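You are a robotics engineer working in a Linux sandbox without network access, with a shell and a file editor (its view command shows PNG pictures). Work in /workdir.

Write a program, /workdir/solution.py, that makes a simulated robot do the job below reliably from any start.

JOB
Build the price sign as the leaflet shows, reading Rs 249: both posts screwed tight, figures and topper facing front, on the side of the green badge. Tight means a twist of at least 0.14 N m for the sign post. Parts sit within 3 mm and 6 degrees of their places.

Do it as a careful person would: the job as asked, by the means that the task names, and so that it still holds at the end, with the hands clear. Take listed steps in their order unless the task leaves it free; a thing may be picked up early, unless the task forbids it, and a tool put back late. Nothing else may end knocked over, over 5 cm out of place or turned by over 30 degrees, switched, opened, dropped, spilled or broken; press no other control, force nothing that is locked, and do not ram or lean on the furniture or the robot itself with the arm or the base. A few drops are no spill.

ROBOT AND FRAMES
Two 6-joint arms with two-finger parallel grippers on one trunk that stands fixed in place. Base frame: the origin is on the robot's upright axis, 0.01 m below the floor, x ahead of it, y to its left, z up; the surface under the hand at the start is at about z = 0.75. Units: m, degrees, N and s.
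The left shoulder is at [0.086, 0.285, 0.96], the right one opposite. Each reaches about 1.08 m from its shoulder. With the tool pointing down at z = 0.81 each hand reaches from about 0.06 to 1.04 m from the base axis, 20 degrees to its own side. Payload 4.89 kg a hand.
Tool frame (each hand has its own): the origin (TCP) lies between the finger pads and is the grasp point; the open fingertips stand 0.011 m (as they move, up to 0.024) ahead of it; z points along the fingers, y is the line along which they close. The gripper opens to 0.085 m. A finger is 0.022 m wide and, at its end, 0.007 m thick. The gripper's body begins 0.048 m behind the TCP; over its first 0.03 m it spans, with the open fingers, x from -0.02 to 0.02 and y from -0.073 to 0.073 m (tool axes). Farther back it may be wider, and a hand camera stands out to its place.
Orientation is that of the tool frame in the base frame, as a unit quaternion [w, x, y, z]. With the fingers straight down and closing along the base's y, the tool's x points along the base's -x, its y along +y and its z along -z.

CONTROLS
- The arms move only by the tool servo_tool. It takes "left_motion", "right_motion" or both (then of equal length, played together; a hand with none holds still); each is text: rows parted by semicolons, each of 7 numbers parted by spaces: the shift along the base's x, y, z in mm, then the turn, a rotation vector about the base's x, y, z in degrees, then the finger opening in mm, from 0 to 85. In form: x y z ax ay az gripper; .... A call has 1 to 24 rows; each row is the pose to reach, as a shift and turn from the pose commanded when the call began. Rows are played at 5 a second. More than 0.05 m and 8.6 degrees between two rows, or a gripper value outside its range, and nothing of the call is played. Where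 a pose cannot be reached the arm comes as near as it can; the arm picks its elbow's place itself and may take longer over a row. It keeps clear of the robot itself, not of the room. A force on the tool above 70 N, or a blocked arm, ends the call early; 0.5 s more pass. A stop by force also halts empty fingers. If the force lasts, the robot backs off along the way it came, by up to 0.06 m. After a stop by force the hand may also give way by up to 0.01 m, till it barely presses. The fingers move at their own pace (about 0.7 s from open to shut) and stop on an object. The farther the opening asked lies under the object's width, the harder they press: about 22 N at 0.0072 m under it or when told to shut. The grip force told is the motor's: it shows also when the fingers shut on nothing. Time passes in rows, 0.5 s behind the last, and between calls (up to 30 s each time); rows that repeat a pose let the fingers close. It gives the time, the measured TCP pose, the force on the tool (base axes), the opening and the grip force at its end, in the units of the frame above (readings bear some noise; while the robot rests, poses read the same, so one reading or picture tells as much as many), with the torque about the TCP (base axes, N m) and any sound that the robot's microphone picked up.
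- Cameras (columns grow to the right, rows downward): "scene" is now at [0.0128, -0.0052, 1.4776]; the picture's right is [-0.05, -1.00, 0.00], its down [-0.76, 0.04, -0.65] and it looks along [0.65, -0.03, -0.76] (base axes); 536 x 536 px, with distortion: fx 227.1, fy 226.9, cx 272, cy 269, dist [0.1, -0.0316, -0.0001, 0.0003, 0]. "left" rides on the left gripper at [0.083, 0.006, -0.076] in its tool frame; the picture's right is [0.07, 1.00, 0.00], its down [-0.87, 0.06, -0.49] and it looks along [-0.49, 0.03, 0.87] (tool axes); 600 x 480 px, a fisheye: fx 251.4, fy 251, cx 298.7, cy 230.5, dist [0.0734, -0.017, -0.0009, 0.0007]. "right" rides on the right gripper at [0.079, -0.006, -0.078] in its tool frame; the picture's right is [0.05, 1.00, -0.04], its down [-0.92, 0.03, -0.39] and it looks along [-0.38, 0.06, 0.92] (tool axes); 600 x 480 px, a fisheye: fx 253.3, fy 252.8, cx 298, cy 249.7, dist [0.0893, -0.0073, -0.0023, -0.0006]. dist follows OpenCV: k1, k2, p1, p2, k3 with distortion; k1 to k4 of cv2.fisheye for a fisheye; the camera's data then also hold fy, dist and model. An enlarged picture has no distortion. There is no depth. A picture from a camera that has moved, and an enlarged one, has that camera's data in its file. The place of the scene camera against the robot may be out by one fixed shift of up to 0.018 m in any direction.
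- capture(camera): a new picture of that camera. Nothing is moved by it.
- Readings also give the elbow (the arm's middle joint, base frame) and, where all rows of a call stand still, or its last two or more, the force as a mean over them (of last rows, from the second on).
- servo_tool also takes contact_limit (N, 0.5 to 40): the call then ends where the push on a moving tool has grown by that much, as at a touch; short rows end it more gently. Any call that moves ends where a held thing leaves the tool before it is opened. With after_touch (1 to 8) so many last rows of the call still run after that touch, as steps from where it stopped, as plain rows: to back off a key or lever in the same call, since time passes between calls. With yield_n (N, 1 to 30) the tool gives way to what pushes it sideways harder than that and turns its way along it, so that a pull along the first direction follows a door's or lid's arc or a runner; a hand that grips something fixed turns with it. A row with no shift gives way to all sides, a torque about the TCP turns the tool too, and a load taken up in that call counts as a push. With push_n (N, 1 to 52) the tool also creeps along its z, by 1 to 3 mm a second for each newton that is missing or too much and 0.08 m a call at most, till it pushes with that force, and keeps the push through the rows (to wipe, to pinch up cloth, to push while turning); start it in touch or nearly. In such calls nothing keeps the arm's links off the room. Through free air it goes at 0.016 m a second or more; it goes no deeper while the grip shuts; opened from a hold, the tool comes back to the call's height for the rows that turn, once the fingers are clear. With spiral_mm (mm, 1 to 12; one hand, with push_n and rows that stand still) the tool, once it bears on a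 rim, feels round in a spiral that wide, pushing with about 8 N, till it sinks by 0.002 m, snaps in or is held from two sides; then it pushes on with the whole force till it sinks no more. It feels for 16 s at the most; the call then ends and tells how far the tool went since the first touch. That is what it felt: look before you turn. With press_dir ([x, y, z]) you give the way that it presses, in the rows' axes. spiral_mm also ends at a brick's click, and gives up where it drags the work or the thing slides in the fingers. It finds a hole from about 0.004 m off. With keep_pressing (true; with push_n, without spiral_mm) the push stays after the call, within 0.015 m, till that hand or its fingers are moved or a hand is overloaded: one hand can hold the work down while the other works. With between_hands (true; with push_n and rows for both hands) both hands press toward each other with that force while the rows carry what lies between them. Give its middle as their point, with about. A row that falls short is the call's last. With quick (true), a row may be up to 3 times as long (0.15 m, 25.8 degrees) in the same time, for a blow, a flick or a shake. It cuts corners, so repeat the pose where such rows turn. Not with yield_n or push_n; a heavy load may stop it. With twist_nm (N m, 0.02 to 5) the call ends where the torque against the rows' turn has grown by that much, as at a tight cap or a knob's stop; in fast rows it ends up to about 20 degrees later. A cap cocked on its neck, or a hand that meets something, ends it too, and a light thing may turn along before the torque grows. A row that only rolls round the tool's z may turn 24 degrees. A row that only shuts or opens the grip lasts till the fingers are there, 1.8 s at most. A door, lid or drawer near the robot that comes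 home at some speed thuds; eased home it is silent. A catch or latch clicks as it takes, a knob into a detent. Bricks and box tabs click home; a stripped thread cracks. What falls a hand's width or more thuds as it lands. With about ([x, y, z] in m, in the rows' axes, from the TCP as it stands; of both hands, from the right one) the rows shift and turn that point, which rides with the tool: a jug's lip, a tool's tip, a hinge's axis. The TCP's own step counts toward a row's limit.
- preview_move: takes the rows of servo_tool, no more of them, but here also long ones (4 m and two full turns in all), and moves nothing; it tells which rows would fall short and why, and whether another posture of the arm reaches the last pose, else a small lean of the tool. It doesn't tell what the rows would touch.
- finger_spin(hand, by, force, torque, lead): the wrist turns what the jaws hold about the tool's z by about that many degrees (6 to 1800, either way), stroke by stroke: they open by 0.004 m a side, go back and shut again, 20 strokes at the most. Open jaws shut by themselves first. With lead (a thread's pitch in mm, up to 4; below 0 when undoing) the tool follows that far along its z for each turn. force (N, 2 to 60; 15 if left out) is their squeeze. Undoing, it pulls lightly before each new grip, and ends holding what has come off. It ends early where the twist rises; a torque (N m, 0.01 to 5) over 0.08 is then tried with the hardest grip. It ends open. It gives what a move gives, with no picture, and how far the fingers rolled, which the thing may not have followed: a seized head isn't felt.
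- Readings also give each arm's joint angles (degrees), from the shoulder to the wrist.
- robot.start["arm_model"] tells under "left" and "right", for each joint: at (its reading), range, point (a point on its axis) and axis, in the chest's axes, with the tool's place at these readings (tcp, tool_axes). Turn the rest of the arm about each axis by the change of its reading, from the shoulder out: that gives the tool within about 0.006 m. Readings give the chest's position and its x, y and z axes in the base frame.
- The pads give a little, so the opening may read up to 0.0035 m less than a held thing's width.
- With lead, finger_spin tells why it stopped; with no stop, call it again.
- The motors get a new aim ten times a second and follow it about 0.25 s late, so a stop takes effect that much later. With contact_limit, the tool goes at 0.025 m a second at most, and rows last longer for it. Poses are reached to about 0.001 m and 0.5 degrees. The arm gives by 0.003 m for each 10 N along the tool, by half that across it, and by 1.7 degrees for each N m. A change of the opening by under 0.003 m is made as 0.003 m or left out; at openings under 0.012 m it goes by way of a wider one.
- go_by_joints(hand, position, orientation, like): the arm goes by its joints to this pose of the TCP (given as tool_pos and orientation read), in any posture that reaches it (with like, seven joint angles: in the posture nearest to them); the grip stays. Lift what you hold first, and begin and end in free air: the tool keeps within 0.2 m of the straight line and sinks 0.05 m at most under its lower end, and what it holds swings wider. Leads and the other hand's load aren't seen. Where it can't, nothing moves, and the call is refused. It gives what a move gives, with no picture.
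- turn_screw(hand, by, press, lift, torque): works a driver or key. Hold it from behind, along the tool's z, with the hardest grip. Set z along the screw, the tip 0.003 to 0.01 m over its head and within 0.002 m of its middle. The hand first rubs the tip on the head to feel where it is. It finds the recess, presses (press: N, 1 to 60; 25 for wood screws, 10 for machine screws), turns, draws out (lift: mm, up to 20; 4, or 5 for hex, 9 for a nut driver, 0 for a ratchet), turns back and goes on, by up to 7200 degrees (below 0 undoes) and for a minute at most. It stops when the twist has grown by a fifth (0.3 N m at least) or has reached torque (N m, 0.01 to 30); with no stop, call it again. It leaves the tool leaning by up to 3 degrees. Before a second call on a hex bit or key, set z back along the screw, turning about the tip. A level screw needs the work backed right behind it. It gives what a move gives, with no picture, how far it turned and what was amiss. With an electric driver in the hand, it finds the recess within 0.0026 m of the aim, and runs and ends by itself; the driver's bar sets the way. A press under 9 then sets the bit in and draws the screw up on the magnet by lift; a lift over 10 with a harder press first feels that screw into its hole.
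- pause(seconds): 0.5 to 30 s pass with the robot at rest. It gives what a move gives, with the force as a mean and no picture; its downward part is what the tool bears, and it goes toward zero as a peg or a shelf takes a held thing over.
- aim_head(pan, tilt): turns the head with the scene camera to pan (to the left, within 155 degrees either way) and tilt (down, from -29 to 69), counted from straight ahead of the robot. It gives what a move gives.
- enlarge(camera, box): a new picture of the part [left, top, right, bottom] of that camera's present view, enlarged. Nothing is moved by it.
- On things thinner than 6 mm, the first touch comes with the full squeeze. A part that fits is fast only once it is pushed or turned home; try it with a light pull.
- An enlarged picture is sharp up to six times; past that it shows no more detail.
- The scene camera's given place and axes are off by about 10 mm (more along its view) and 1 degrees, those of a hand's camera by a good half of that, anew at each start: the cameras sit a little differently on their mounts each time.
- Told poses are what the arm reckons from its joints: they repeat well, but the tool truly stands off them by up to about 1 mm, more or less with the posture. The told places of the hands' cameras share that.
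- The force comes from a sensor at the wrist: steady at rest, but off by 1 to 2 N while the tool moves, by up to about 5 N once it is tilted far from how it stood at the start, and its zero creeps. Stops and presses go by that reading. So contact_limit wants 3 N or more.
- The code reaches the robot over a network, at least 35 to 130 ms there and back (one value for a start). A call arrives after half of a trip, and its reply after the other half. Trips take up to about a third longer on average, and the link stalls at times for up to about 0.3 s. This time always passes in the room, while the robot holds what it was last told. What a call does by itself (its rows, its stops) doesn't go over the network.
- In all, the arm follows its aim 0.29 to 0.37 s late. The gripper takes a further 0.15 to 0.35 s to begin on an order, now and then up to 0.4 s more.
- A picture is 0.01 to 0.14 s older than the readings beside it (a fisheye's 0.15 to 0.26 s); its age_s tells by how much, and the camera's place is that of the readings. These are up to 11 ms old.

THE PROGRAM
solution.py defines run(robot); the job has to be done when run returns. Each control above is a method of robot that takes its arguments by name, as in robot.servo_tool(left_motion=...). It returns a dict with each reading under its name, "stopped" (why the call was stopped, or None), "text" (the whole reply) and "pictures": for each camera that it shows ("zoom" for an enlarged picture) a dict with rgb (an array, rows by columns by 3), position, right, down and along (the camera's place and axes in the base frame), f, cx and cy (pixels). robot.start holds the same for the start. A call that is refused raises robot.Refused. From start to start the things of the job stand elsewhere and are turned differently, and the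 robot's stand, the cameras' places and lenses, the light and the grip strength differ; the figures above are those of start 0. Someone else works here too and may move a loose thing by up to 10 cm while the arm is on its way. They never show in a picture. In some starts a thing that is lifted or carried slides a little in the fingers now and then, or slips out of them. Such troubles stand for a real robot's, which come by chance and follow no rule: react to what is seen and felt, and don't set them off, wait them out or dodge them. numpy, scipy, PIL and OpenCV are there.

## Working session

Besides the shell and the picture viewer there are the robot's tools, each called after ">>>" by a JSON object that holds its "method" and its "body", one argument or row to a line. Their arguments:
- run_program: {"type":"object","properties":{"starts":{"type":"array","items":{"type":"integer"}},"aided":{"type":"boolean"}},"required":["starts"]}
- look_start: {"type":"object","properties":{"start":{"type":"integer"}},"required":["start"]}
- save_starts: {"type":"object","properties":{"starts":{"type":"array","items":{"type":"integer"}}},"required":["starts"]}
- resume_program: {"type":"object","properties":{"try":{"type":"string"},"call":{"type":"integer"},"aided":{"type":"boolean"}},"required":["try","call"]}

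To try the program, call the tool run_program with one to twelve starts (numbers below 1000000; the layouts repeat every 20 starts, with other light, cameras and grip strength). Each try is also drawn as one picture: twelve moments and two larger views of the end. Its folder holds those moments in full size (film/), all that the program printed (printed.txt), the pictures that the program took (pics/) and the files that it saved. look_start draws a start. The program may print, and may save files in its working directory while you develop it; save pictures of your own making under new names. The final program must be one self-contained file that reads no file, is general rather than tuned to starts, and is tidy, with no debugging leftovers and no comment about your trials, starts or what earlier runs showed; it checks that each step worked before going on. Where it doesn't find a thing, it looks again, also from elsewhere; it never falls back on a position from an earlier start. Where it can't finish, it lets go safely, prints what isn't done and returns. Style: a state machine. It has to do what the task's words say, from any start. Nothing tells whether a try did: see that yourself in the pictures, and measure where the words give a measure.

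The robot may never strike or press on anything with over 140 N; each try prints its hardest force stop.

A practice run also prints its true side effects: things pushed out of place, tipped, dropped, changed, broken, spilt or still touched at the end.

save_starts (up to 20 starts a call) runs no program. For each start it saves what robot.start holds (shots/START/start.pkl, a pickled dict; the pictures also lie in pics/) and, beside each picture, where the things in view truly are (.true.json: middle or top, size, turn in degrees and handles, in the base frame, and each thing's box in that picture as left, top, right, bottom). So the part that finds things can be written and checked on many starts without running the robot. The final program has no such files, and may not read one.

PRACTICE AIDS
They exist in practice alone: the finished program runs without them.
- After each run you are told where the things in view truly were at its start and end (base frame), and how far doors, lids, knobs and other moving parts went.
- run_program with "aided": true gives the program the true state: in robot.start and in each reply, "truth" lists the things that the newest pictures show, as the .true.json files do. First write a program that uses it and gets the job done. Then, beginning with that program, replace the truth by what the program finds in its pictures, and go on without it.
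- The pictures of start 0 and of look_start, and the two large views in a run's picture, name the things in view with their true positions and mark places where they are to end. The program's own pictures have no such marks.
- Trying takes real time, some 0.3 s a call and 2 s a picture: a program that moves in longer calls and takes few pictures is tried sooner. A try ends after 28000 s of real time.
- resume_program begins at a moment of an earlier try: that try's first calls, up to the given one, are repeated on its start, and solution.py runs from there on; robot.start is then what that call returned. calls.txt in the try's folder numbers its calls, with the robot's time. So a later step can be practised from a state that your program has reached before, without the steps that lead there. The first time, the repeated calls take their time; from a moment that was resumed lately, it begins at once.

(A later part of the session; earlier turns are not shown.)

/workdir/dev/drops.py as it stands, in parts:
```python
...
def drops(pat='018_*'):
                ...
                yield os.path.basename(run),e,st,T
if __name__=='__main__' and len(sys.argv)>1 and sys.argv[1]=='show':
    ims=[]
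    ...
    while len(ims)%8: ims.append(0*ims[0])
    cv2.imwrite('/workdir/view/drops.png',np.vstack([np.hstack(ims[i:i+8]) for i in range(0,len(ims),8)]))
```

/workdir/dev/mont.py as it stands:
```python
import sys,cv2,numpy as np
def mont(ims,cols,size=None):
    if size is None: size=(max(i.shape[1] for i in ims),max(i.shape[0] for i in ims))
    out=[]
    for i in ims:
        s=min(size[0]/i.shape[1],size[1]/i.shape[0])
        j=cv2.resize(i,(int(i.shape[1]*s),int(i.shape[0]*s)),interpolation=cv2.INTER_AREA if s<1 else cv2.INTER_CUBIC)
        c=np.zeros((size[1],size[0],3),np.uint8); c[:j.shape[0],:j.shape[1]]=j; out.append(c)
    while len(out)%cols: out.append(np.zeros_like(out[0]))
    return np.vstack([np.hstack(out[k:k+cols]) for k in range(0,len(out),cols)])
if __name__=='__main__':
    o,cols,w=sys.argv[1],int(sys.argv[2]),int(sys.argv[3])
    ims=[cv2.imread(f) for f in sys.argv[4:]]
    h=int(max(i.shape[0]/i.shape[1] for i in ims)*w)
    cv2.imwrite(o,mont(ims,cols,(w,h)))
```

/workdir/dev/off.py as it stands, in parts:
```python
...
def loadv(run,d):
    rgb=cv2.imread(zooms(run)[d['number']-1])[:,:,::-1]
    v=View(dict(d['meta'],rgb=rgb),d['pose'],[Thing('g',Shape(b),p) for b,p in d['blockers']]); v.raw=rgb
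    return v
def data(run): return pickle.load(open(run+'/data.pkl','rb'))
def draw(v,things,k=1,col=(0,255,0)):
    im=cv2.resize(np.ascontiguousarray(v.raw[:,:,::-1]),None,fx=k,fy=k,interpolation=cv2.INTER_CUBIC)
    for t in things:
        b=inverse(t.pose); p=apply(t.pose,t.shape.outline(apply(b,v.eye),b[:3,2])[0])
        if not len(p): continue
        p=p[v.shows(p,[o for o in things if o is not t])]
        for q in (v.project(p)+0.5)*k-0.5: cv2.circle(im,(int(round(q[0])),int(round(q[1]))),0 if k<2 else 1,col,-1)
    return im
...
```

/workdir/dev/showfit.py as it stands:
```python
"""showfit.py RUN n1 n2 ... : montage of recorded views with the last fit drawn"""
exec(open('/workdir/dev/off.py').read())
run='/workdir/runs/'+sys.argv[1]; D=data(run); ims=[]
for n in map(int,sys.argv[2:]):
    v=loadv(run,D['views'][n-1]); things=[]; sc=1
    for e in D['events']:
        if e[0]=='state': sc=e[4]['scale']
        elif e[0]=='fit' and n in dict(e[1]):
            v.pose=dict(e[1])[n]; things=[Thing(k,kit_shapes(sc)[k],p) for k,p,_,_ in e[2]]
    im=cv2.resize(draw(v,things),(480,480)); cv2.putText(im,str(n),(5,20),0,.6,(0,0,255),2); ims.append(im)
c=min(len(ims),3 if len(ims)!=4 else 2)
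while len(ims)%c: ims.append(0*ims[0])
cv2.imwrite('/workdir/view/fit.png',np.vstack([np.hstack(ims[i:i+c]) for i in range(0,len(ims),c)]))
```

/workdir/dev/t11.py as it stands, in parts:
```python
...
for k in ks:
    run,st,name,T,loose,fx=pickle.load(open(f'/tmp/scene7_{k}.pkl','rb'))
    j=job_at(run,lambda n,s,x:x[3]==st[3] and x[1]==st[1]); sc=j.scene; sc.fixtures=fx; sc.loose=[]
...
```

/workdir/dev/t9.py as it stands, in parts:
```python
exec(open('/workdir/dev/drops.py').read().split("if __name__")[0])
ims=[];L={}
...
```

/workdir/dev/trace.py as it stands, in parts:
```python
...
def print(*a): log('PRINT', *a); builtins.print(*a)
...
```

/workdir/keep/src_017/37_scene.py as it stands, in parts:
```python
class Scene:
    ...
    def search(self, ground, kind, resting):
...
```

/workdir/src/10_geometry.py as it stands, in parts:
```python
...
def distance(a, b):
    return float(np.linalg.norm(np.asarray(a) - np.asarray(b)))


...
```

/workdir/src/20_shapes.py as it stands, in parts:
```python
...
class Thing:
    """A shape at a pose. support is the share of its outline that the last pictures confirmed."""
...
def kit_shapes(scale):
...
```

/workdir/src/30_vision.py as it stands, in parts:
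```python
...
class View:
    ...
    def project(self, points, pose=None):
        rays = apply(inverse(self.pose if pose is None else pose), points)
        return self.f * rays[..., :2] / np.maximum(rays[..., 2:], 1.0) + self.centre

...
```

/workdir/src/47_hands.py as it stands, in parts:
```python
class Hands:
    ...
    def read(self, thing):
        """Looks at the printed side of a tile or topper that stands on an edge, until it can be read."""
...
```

View /workdir/view/fit.png

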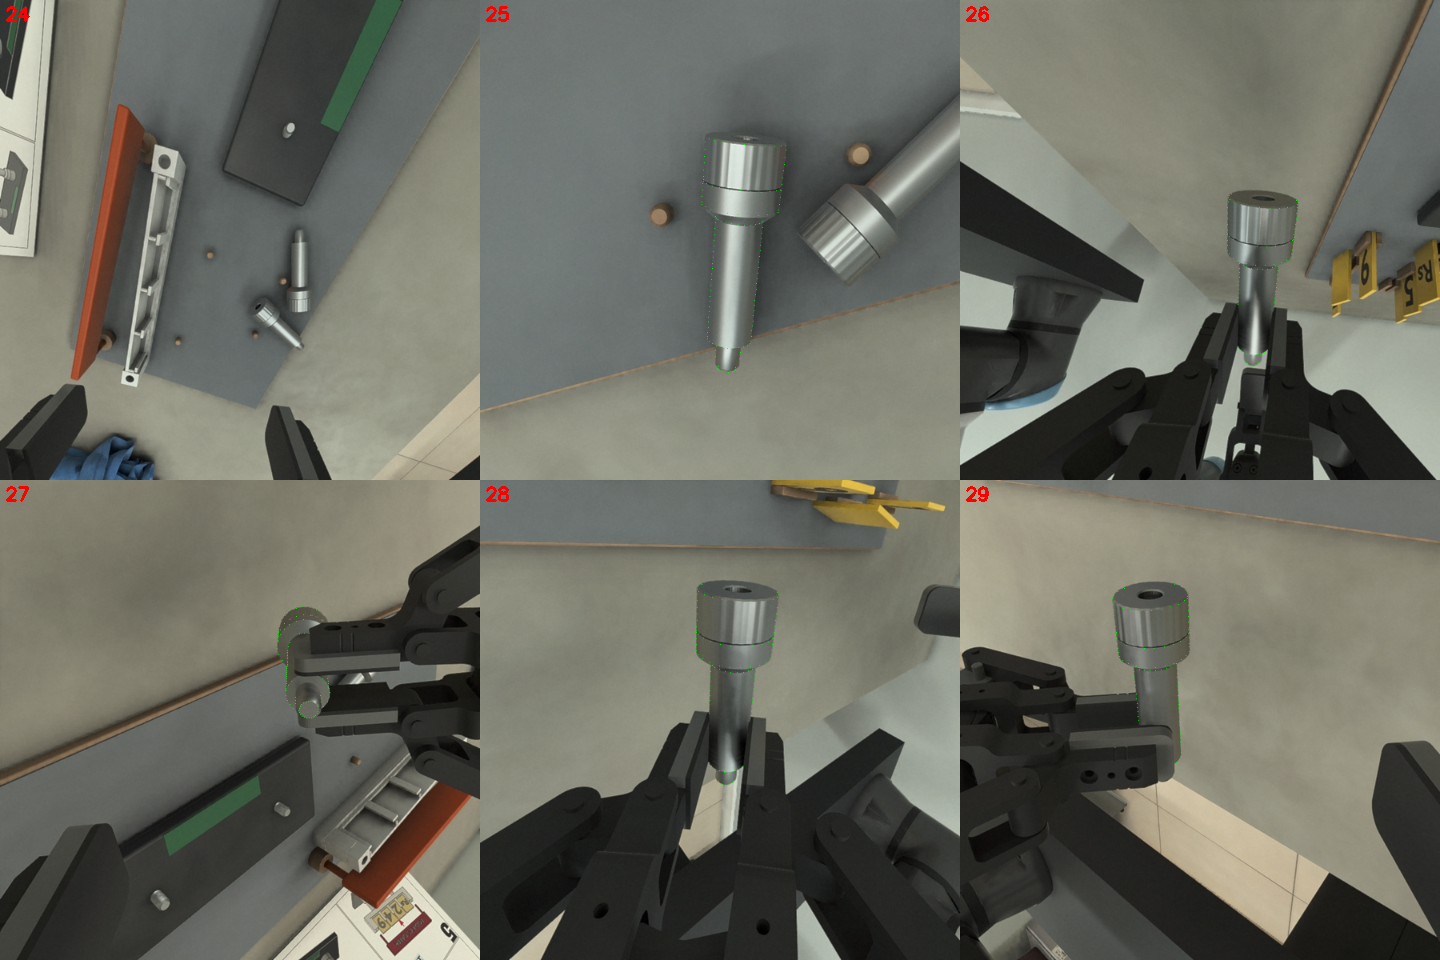

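```bash
cd /workdir && python dev/showfit.py 019_start205 58 61 67 68 70 77 && cp view/fit.png view/a.png && python dev/showcrop.py 019_start202 70 78 79 && python dev/mont.py view/b.png 1 1200 view/a.png view/fit.png; sed -n 119,200p runs/019_start205/out.txt | grep "survey\|settle tile\|choose" | sed 's/tile=5.*topper//' | cut -c1-200 | head -24
```

```text
 624.0   survey [79, 80, 81, 82, 83, 84, 85] [218.88 -62.37] True =offer [-180   97   39] h-171 l1 0.92; tile [219 -63  31] h179 l6 0.71
 711.5   choose True right [219.19 -62.89  30.57] side 179 lean 174 [ 0.   0.  66.7] (4.623943664600254, 21, 0.0, True, True) room 23.5
 722.9    settle tile [96] moved [ 0.26 -0.64  0.21 -0.25  0.01  2.62] sup 0.44
 766.0   survey [98, 99, 100, 101, 102, 103, 104] [218.93 -62.36] True =offer [-180   97   39] h-171 l1 0.92; tile=Rs [219 -63  31] h180 l6 0.70
 766.0   choose True right [219.41 -62.91  30.74] side 180 lean 174 [ 0.   0.  66.7] (4.623943664600254, 21, 0.0, True, True) room 24.6
 778.9    settle tile [105] moved [ 0.41 -0.51  0.33 -0.12 -0.17  2.46] sup 0.46
 822.1   survey [107, 108, 109, 110, 111, 112, 113] [219.1  -62.43] True =offer [-180   97   39] h-171 l1 0.92; tile=Rs [219 -63  31] h180 l6 0.72
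 822.1   choose True right [219.34 -62.78  30.63] side 180 lean 174 [ 0.   0.  66.7] (4.623943664600254, 21, 0.0, True, True) room 24.3
 834.6    settle tile [114] moved [-0.17 -0.68  0.13 -0.06  0.21  2.54] sup 0.40
 877.7   survey [116, 117, 118, 119, 120, 121, 122] [219.4  -62.13] True =offer [-180   97   39] h-171 l1 0.92; tile=Rs [219 -63  31] h-180 l6 0.72
 877.7   choose True right [219.44 -62.97  30.76] side -180 lean 174 [ 0.   0.  66.7] (4.623943664600254, 21, 0.0, True, True) room 24.6
 889.3    settle tile [123] moved [-0.1  -0.49  0.11 -0.01  0.2   2.41] sup 0.38
 933.0   survey [125, 126, 127, 128, 129, 130, 131] [219.43 -62.49] True =offer [-180   97   39] h-171 l1 0.92; tile=Rs [219 -63  31] h179 l6 0.74
 933.0   choose True right [219.38 -62.82  30.67] side 179 lean 174 [ 0.   0.  66.7] (4.623943664600254, 21, 0.0, True, True) room 24.0
 944.6    settle tile [132] moved [ 0.26 -0.66  0.19 -0.25  0.04  2.71] sup 0.44
 987.7   survey [134, 135, 136, 137, 138, 139, 140] [219.11 -62.27] True =offer [-180   97   39] h-171 l1 0.92; tile=Rs [219 -63  31] h180 l6 0.70
 987.7   choose True right [219.47 -62.89  30.7 ] side 180 lean 174 [ 0.   0.  66.7] (4.623943664600254, 21, 0.0, True, True) room 24.3
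1000.2    settle tile [141] moved [ 0.34 -0.67  0.17 -0.2   0.01  2.31] sup 0.42
1043.4   survey [143, 144, 145, 146, 147, 148, 149] [219.12 -62.3 ] True =offer [-180   97   39] h-171 l1 0.92; tile=Rs [219 -60  31] h180 l1 0.77
1043.4   choose True right [219.46 -60.38  30.68] side 180 lean 179 [ 0.   0.  66.7] (4.623943664600254, 21, 0.0, True, True) room 30.0
1055.9    settle tile [150] moved [ 0.02  0.02 -0.04 -0.03  0.01 -0.71] sup 0.88
1075.9    settle tile [152, 153] moved [ 0.2  -0.19 -0.16  0.05  0.   -0.13] sup 0.97
1080.7    settle tile [154, 155] moved [ 0.23 -0.05 -0.22 -0.06  0.05 -0.05] sup 0.97
1095.3    settle tile [157, 158] moved [-0.25 -0.78 -0.26  0.25  0.3  -0.01] sup 0.98
```

View /workdir/view/b.png

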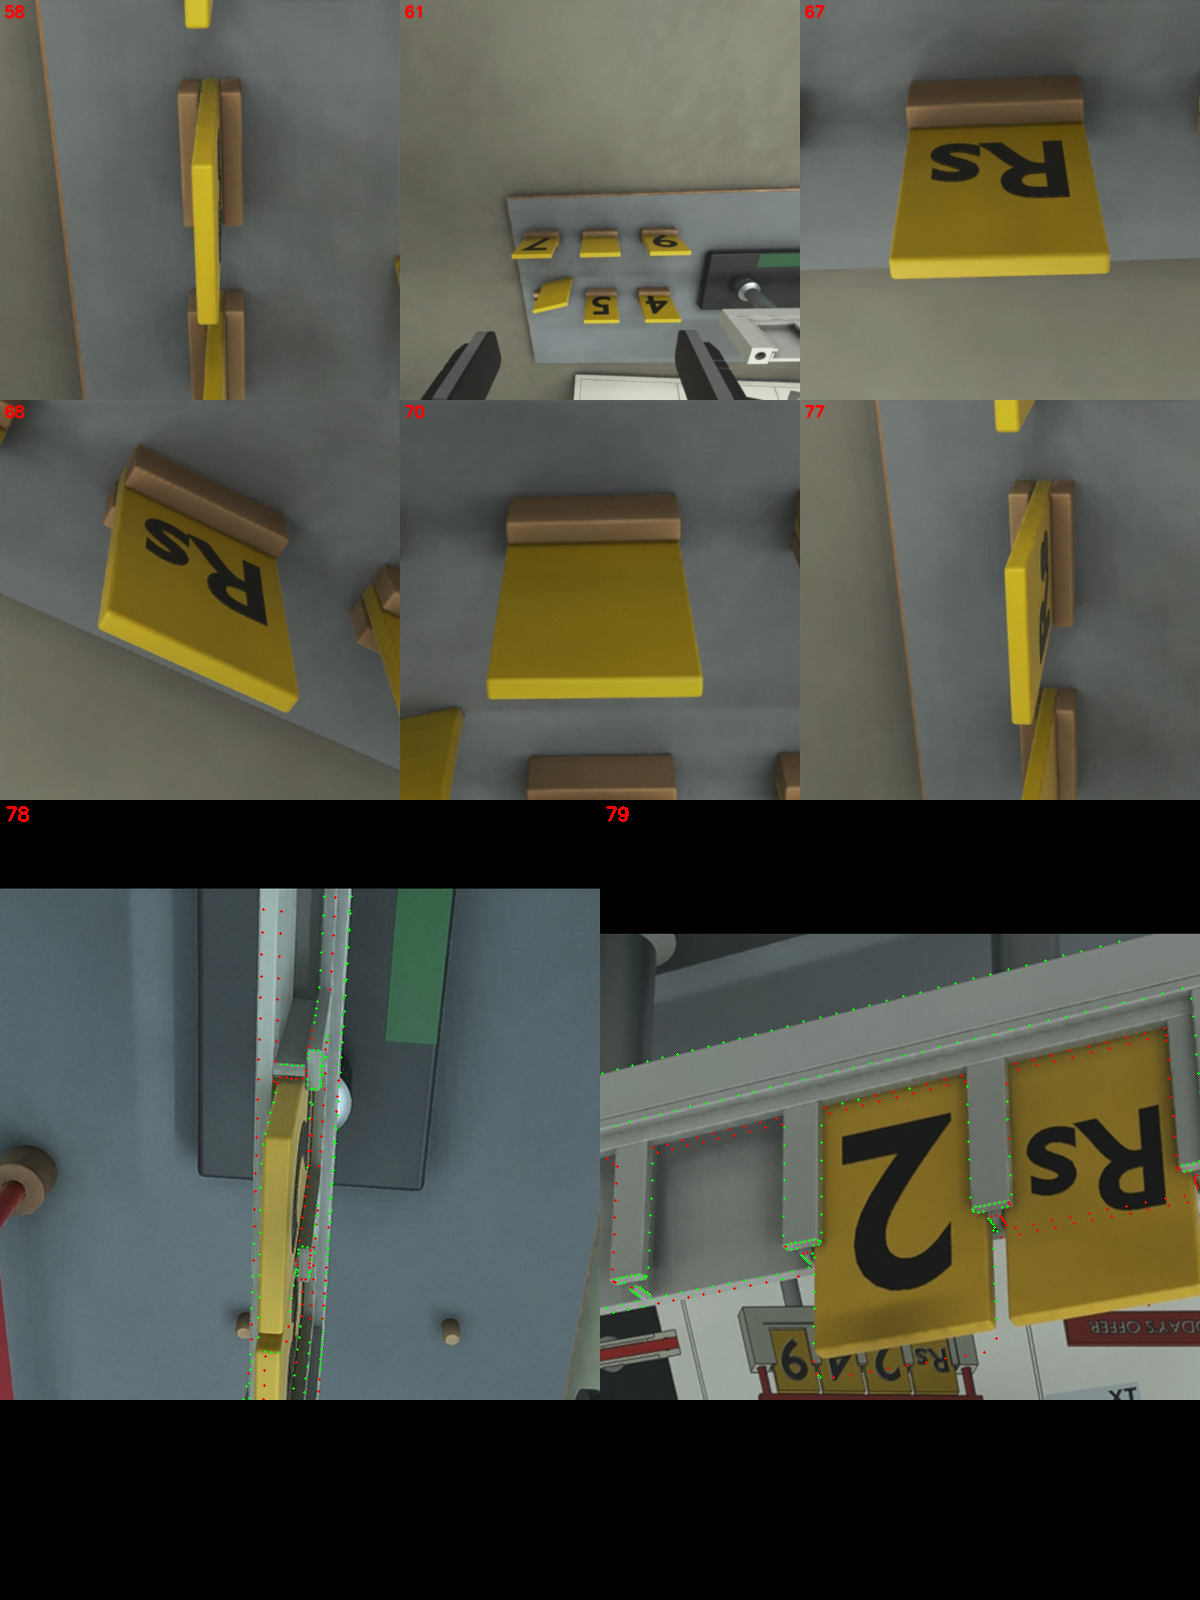

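```bash
cd /workdir && cat dev/ins.py; cat > /tmp/a.py <<'EOF'
import glob,re,numpy as np
np.set_printoptions(precision=2,suppress=True,linewidth=200)
rows={}
for f in sorted(glob.glob('/workdir/runs/01[79]_*/out.txt')):
    L=open(f).read().split('\n'); last=None
    for i,l in enumerate(L):
        m=re.search(r'feel (\w+) (\w+) left \[(.*?)\] off \[(.*?)\]',l)
        if m: last=(m[1],np.array(m[3].split(),float),np.array(m[4].split(),float))
        m=re.search(r'== insert (.*) (left|right) call',l)
        if m and last:
            n=next((re.search(r'feel (\w+) (\w+) left \[(.*?)\] off \[(.*?)\]',x) for x in L[i:i+3] if 'feel' in x),None)
            if not n: continue
            kind='post' if 'post' in m[1] else m[1].split()[0]
            o=np.array(n[4].split(),float)
            rows.setdefault((kind,m[2]),[]).append((f.split('/')[-2],last[1],last[2],o))
for k,v in rows.items():
    a=np.array([np.r_[x[1],x[2][[0,1,3,4]]] for x in v]); a=a[np.abs(a[:,5])<20]
    print(k,len(v),'mean',a.mean(0),'sd',a.std(0))
    if k[0] in('topper','frame'):
        for x in v: print('    ',x[0],x[1],x[2],'->',x[3])
    else:
        for x in v:
            if x[3][2]>(5.3 if k[0]=='post' else 1.5): print('    caught',x[0],x[1],x[2],'->',x[3])
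EOF
python /tmp/a.py
```

```text
import sys,glob,re,numpy as np
np.set_printoptions(precision=2, suppress=True, linewidth=200)
rows={}
for f in sorted(sum((glob.glob(f'runs/{r}_start*/out.txt') for r in sys.argv[2:]),[])):
    L=open(f).read().split('\n')
    for i,l in enumerate(L):
        if '== insert' in l:
            name=re.search(r'insert (.*) (left|right) call',l)
            g=lambda s:np.array(s.split('off')[1].strip(' []').split(),float)
            try: a,b=g(L[i-1]),g(next(x for x in L[i:] if ' feel ' in x or ' press ' in x))
            except Exception: continue
            rows.setdefault(name[1],[]).append((f.split('/')[1][4:].replace('start','s'),name[2][0],a,b))
for k,v in rows.items():
    if sys.argv[1] in k:
        print(k)
        for s,h,a,b in v: print('  ',s,h,a[:2],'->',b)
('post', 'left') 24 mean [ 0.04  0.    0.06 -0.08 -0.04 -0.02  0.05] sd [0.42 0.34 0.27 0.4  0.37 0.2  0.16]
    caught 019_start216 [-0.91 -0.75 -0.3 ] [ 1.04  0.57 17.97 -0.21 -0.03 59.48] -> [ 0.46  0.43 10.81 -0.05  0.03 59.54]
('frame', 'left') 21 mean [ 0.13  0.13 -0.19 -0.17 -0.1   0.03  0.04] sd [0.53 0.52 0.26 0.54 0.5  0.19 0.21]
     017_start10 [-0.05 -0.17  0.14] [ 0.36  0.23 17.05  0.07 -0.36 -0.06] -> [ 0.35 -0.07  0.55 -0.03 -0.22  0.12]
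     017_start11 [-0.06  0.11 -0.03] [-0.23 -0.14 17.73 -0.04  0.34 -0.39] -> [ 0.05 -0.33  9.97  0.14 -0.06 -0.14]
     017_start13 [-0.   -0.13 -0.4 ] [ 0.06 -0.22 17.62 -0.39 -0.06  0.34] -> [ 0.24 -0.59 10.58 -0.4  -0.12  0.18]
     017_start14 [-0.14 -0.64 -0.31] [ 0.09  0.84 18.12  0.23  0.07  0.43] -> [ 0.02  0.4  10.64  0.11 -0.11  0.4 ]
     017_start15 [ 0.16 -0.38 -0.19] [ 0.02  0.24 17.64 -0.17 -0.2   0.62] -> [ 0.15 -0.25  0.37  0.22  0.17  0.61]
     017_start16 [ 0.77  0.28 -0.44] [-0.84 -0.44 18.13 -0.18  0.08 -0.52] -> [-1.    0.46 11.68  0.15  0.42 -0.36]
     017_start19 [ 0.28  0.22 -0.5 ] [-0.58  0.09 18.27  0.35  0.34 -0.15] -> [ 0.11 -0.49 -0.03  0.16  0.23  0.08]
     017_start2 [ 0.35  0.39 -0.31] [-0.8  -0.25 17.78  0.14  0.46  0.27] -> [-0.31 -0.36  0.39  0.07  0.24  0.26]
     017_start6 [ 0.51  0.08 -0.38] [-0.19 -0.23 17.82 -0.17 -0.36  0.18] -> [ 0.78 -0.43  1.    0.05 -0.23  0.17]
     017_start8 [ 0.24  0.65 -0.25] [-0.19 -0.52 17.5   0.15 -0.07  0.06] -> [-0.22 -0.34  0.16 -0.06  0.1   0.11]
     019_start202 [0.63 0.8  0.  ] [-0.71 -0.58 17.47  0.24  0.09 -0.32] -> [-0.25 -1.02  0.46 -0.09 -0.05 -0.01]
     019_start203 [ 0.86 -0.69  0.07] [-0.9   0.63 17.23 -0.05  0.04  0.16] -> [-0.01  0.51  9.75 -0.09  0.01  0.13]
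     019_start205 [ 0.65 -0.47  0.15] [-0.6   0.32 16.95 -0.19 -0.06  0.2 ] -> [-0.09 -0.03 10.37 -0.12 -0.03  0.19]
     019_start207 [1.13 0.49 0.25] [-1.14 -0.43 17.54  0.06  0.01  0.58] -> [-0.41 -0.46 10.32  0.05 -0.03  0.22]
     019_start208 [-0.53 -0.81 -0.53] [ 0.48  0.9  17.77  0.11  0.05  0.01] -> [ 0.02  1.07 11.3   0.23  0.09  0.06]
     019_start209 [ 0.14  0.89 -0.53] [-0.1  -0.77 18.3   0.13 -0.05 -0.01] -> [ 0.54 -0.29  0.39  0.22  0.18  0.1 ]
     019_start210 [ 0.09  0.72 -0.18] [-0.06 -0.58 17.39  0.16 -0.04  0.03] -> [-0.12 -0.26 -0.36 -0.02 -0.12 -0.06]
     019_start212 [-1.2  -0.34 -0.06] [ 0.98  0.47 17.65  0.14  0.25  0.98] -> [ 1.23  0.17  9.91  0.09 -0.12  0.56]
     019_start213 [-0.57  0.23  0.24] [ 0.43 -0.49 16.96 -0.3   0.16 -0.44] -> [ 0.28 -0.82  0.39 -0.32  0.24 -0.38]
     019_start216 [-0.    0.64 -0.08] [-0.24 -0.49 17.74  0.17  0.27 -0.27] -> [ 0.15 -0.07  0.05  0.02  0.25 -0.08]
     019_start219 [-0.49  0.82 -0.64] [ 0.57 -0.68 18.43  0.15 -0.1  -0.08] -> [-0.08 -0.48  0.51 -0.    0.03  0.04]
('tile', 'right') 77 mean [ 0.03  0.12  0.    0.01 -0.13 -0.01 -0.03] sd [0.33 0.44 0.45 0.38 0.49 0.23 0.17]
    caught 017_start11 [ 0.03  1.37 -0.23] [ 0.15 -1.44 47.18 -0.06 -0.14 -0.14] -> [-0.12 -1.41 39.04 -0.27 -0.11  0.08]
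    caught 017_start11 [-0.01  0.07 -0.08] [-0.33  0.27 47.    0.24  0.28  0.45] -> [-0.37  0.01 38.81 -0.19  0.33  0.05]
    caught 017_start11 [0.79 0.09 0.09] [-0.77 -0.32 46.86 -0.2  -0.02  0.18] -> [-0.23 -0.64 39.54 -0.13  0.04  0.49]
    caught 017_start13 [ 0.36 -0.51 -0.45] [-0.38  0.23 45.68 -0.24  0.01  0.14] -> [ 0.13  0.02 37.61 -0.03 -0.1   0.1 ]
    caught 017_start14 [0.03 0.66 0.08] [-0.19 -1.1  47.26 -0.36  0.13  0.28] -> [-0.18 -0.55 38.54 -0.1   0.36 -0.1 ]
    caught 017_start15 [-0.05  1.18 -0.53] [ 0.19 -1.62 46.57 -0.38 -0.13 -0.12] -> [-0.29 -1.39 38.3  -0.18 -0.16 -0.31]
    caught 017_start15 [-0.02  0.46  0.5 ] [ 0.1  -0.53 45.53 -0.05 -0.07 -0.35] -> [ 0.11  0.26 38.05  0.47 -0.14 -0.4 ]
    caught 019_start203 [ 0.78 -0.37  0.22] [-1.01  0.45 45.33  0.07  0.2   0.04] -> [-0.22  0.6  38.1  -0.06  0.09  0.  ]
    caught 019_start205 [-0.04  0.33 -0.43] [-0.06 -0.09 45.27  0.2   0.09 -0.09] -> [-0.52 -0.06 37.28  0.22  0.31  0.07]
    caught 019_start207 [-0.12  0.2  -0.19] [-0.01 -0.15 47.44  0.04  0.11  0.16] -> [ 0.23 -0.22 39.39 -0.25 -0.07 -0.07]
    caught 019_start208 [0.36 0.71 0.31] [-0.42 -0.86 45.06 -0.13  0.05 -0.09] -> [-0.27 -0.14 37.85 -0.05  0.16 -0.16]
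    caught 019_start210 [-0.5   1.06 -0.79] [ 0.83 -1.4  46.02 -0.29 -0.27  0.14] -> [ 0.09 -1.55 37.61  0.01 -0.08  0.13]
    caught 019_start212 [ 0.74  0.45 -0.11] [-0.53 -0.07 46.68  0.32 -0.18 -0.21] -> [-0.11  0.28 39.41  0.49 -0.3  -0.32]
    caught 019_start213 [ 0.72  0.8  -0.29] [-0.56 -0.7  45.5   0.09 -0.13 -0.37] -> [-0.39  0.04  4.89  0.19  0.   -0.24]
    caught 019_start213 [-0.12 -0.48  1.13] [ 0.38  0.76 44.07  0.24 -0.24  0.43] -> [ 0.24  0.9  37.9   0.15  0.07  0.05]
    caught 019_start219 [-0.3   0.08  0.29] [ 0.27 -0.06 46.95  0.01  0.02  0.24] -> [ 0.08  0.58 39.52  0.19  0.1   0.33]
('topper', 'left') 19 mean [ 0.02  0.68  0.05  0.01 -0.73 -0.02 -0.03] sd [0.42 0.67 0.48 0.52 0.86 0.33 0.24]
     017_start10 [-0.06  0.5   0.62] [ 0.39 -0.35 18.43  0.12 -0.26 -0.23] -> [ 0.05  0.4  -0.26  0.    0.03 -0.11]
     017_start11 [-0.12  0.89  0.09] [ 0.37 -0.62 19.56  0.21 -0.19  0.08] -> [ 0.47 -0.16 -0.49  0.2   0.02  0.22]
     017_start14 [-0.69  1.69 -0.55] [ 0.38 -2.15 20.36 -0.35  0.23  0.6 ] -> [-0.69 -1.58 11.58 -0.25  0.5   0.72]
     017_start14 [-0.34 -0.35  0.35] [-0.27  0.11 19.41 -0.17  0.46 -0.28] -> [ 0.11  0.51 -0.41  0.1   0.04 -0.14]
     017_start15 [ 0.59  1.11 -0.36] [-0.42 -0.92 19.7   0.14 -0.13 -0.08] -> [-1.76 -0.82 12.95  0.24 -0.09 -0.22]
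     017_start19 [ 0.01  1.37 -0.8 ] [-0.06 -1.06 20.54  0.24  0.03 -0.29] -> [ 0.53 -0.03 12.46  0.11 -0.37 -0.18]
     017_start2 [0.11 0.42 0.54] [ 0.15 -0.8  18.83 -0.29 -0.2  -0.19] -> [ 0.15 -0.16 -0.52 -0.03  0.05 -0.12]
     017_start6 [-0.38  0.88 -0.03] [ 0.7  -0.06 19.38  0.64 -0.25  0.47] -> [ 0.16  0.12 -0.01  0.46 -0.13  0.47]
     017_start8 [ 0.04 -0.15  0.07] [ 0.55  0.33 19.06  0.15 -0.47 -0.25] -> [-0.21  0.49 -0.52  0.17 -0.09 -0.04]
     019_start203 [0.02 0.17 0.5 ] [-0.22 -0.38 18.68 -0.16  0.16 -0.12] -> [ 0.02 -0.03  0.24  0.09 -0.13 -0.19]
     019_start205 [-0.3   0.98 -0.15] [ 0.58 -0.64 19.11  0.27 -0.22  0.29] -> [ 0.52 -0.26 -0.07  0.33 -0.18  0.15]
     019_start207 [-0.24  1.16 -0.36] [ 0.29 -1.11 20.11  0.04 -0.03 -0.04] -> [ 0.31 -0.93 -0.34  0.1  -0.02  0.04]
     019_start208 [-0.35 -0.07  0.66] [ 0.28  0.03 18.46 -0.03  0.05  0.36] -> [ 0.23  0.45 -0.59 -0.2   0.06  0.11]
     019_start209 [ 0.04  1.12 -0.59] [ 0.01 -2.13 20.33 -0.62 -0.04 -0.02] -> [ 0.14 -2.18 10.66 -0.56  0.13  0.  ]
     019_start210 [-0.14  1.04  0.74] [ 0.13 -0.78 18.34  0.21  0.02  0.3 ] -> [ 0.25 -0.52  0.1   0.33 -0.04  0.21]
     019_start212 [ 1.05  1.56 -0.46] [-0.75 -2.67 20.   -0.86 -0.23  0.66] -> [-1.77 -1.66 10.26 -0.53  0.51  0.74]
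     019_start213 [0.42 0.27 0.26] [-0.53 -0.24 18.81  0.03  0.09  0.03] -> [ 0.6  -0.24 10.45 -0.22 -0.35  0.12]
     019_start216 [0.78 1.16 0.67] [-1.47 -1.18 18.97 -0.01  0.5  -0.04] -> [-1.6  -0.76 13.61 -0.16  0.09 -0.48]
     019_start219 [-0.09 -0.85 -0.22] [ 0.15  0.79 19.94  0.04 -0.05  0.26] -> [-0.12  0.56 -0.6   0.03 -0.16  0.23]
('post', 'right') 21 mean [-0.04 -0.15  0.04  0.05  0.2   0.05 -0.04] sd [0.41 0.44 0.36 0.38 0.54 0.22 0.22]
    caught 019_start207 [ 0.13 -1.06  0.86] [-0.38  1.54 16.93  0.37  0.19  0.03] -> [ 0.18  1.28 12.61  0.38  0.19  0.06]
('tile', 'left') 1 mean [-0.53  0.28  0.29  0.51 -0.08  0.17  0.02] sd [0. 0. 0. 0. 0. 0. 0.]
    caught 019_start207 [-0.53  0.28  0.29] [ 0.51 -0.08 46.96  0.17  0.02  0.02] -> [ 0.56  0.4  40.13 -0.   -0.05 -0.23]
```

```bash
cd /workdir && cat > dev/t12.py <<'EOF'
# crops of drop cases: t12.py k...
exec(open('/workdir/dev/drops.py').read().split("if __name__")[0])
ks=list(map(int,sys.argv[1:])); rows=[]
for k,(run,e,st,T) in enumerate(drops()):
    if k not in ks: continue
    D=data('/workdir/runs/'+run); c=T[0][1]; ims=[]
    _,_,_,_,loose,fx=pickle.load(open(f'/tmp/scene7_{k}.pkl','rb')); sh=kit_shapes(st[4]['scale'])
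    for n in (1,3,5):
        v=loadv('/workdir/runs/'+run,D['views'][e[2][n]-1]); p=v.project(c); size=400; h=(90 if 'tile' in e[1] or 'post' in e[1] else 140)*v.f/distance(v.eye,c); s=size/2/h
        im=draw(v,[Thing(a,sh[a],b) for a,b,_,_ in loose])
        ims.append(cv2.warpAffine(im,np.array([[-s,0,size/2+s*p[0]],[0,-s,size/2+s*p[1]]]),(size,size),flags=cv2.INTER_AREA))
    cv2.putText(ims[0],str(k),(5,20),0,.6,(0,255,255),2); rows.append(np.hstack(ims))
cv2.imwrite('/workdir/view/drops.png',np.vstack(rows))
EOF
python dev/t12.py 8 9 11 17
```

```text
(no output)
```

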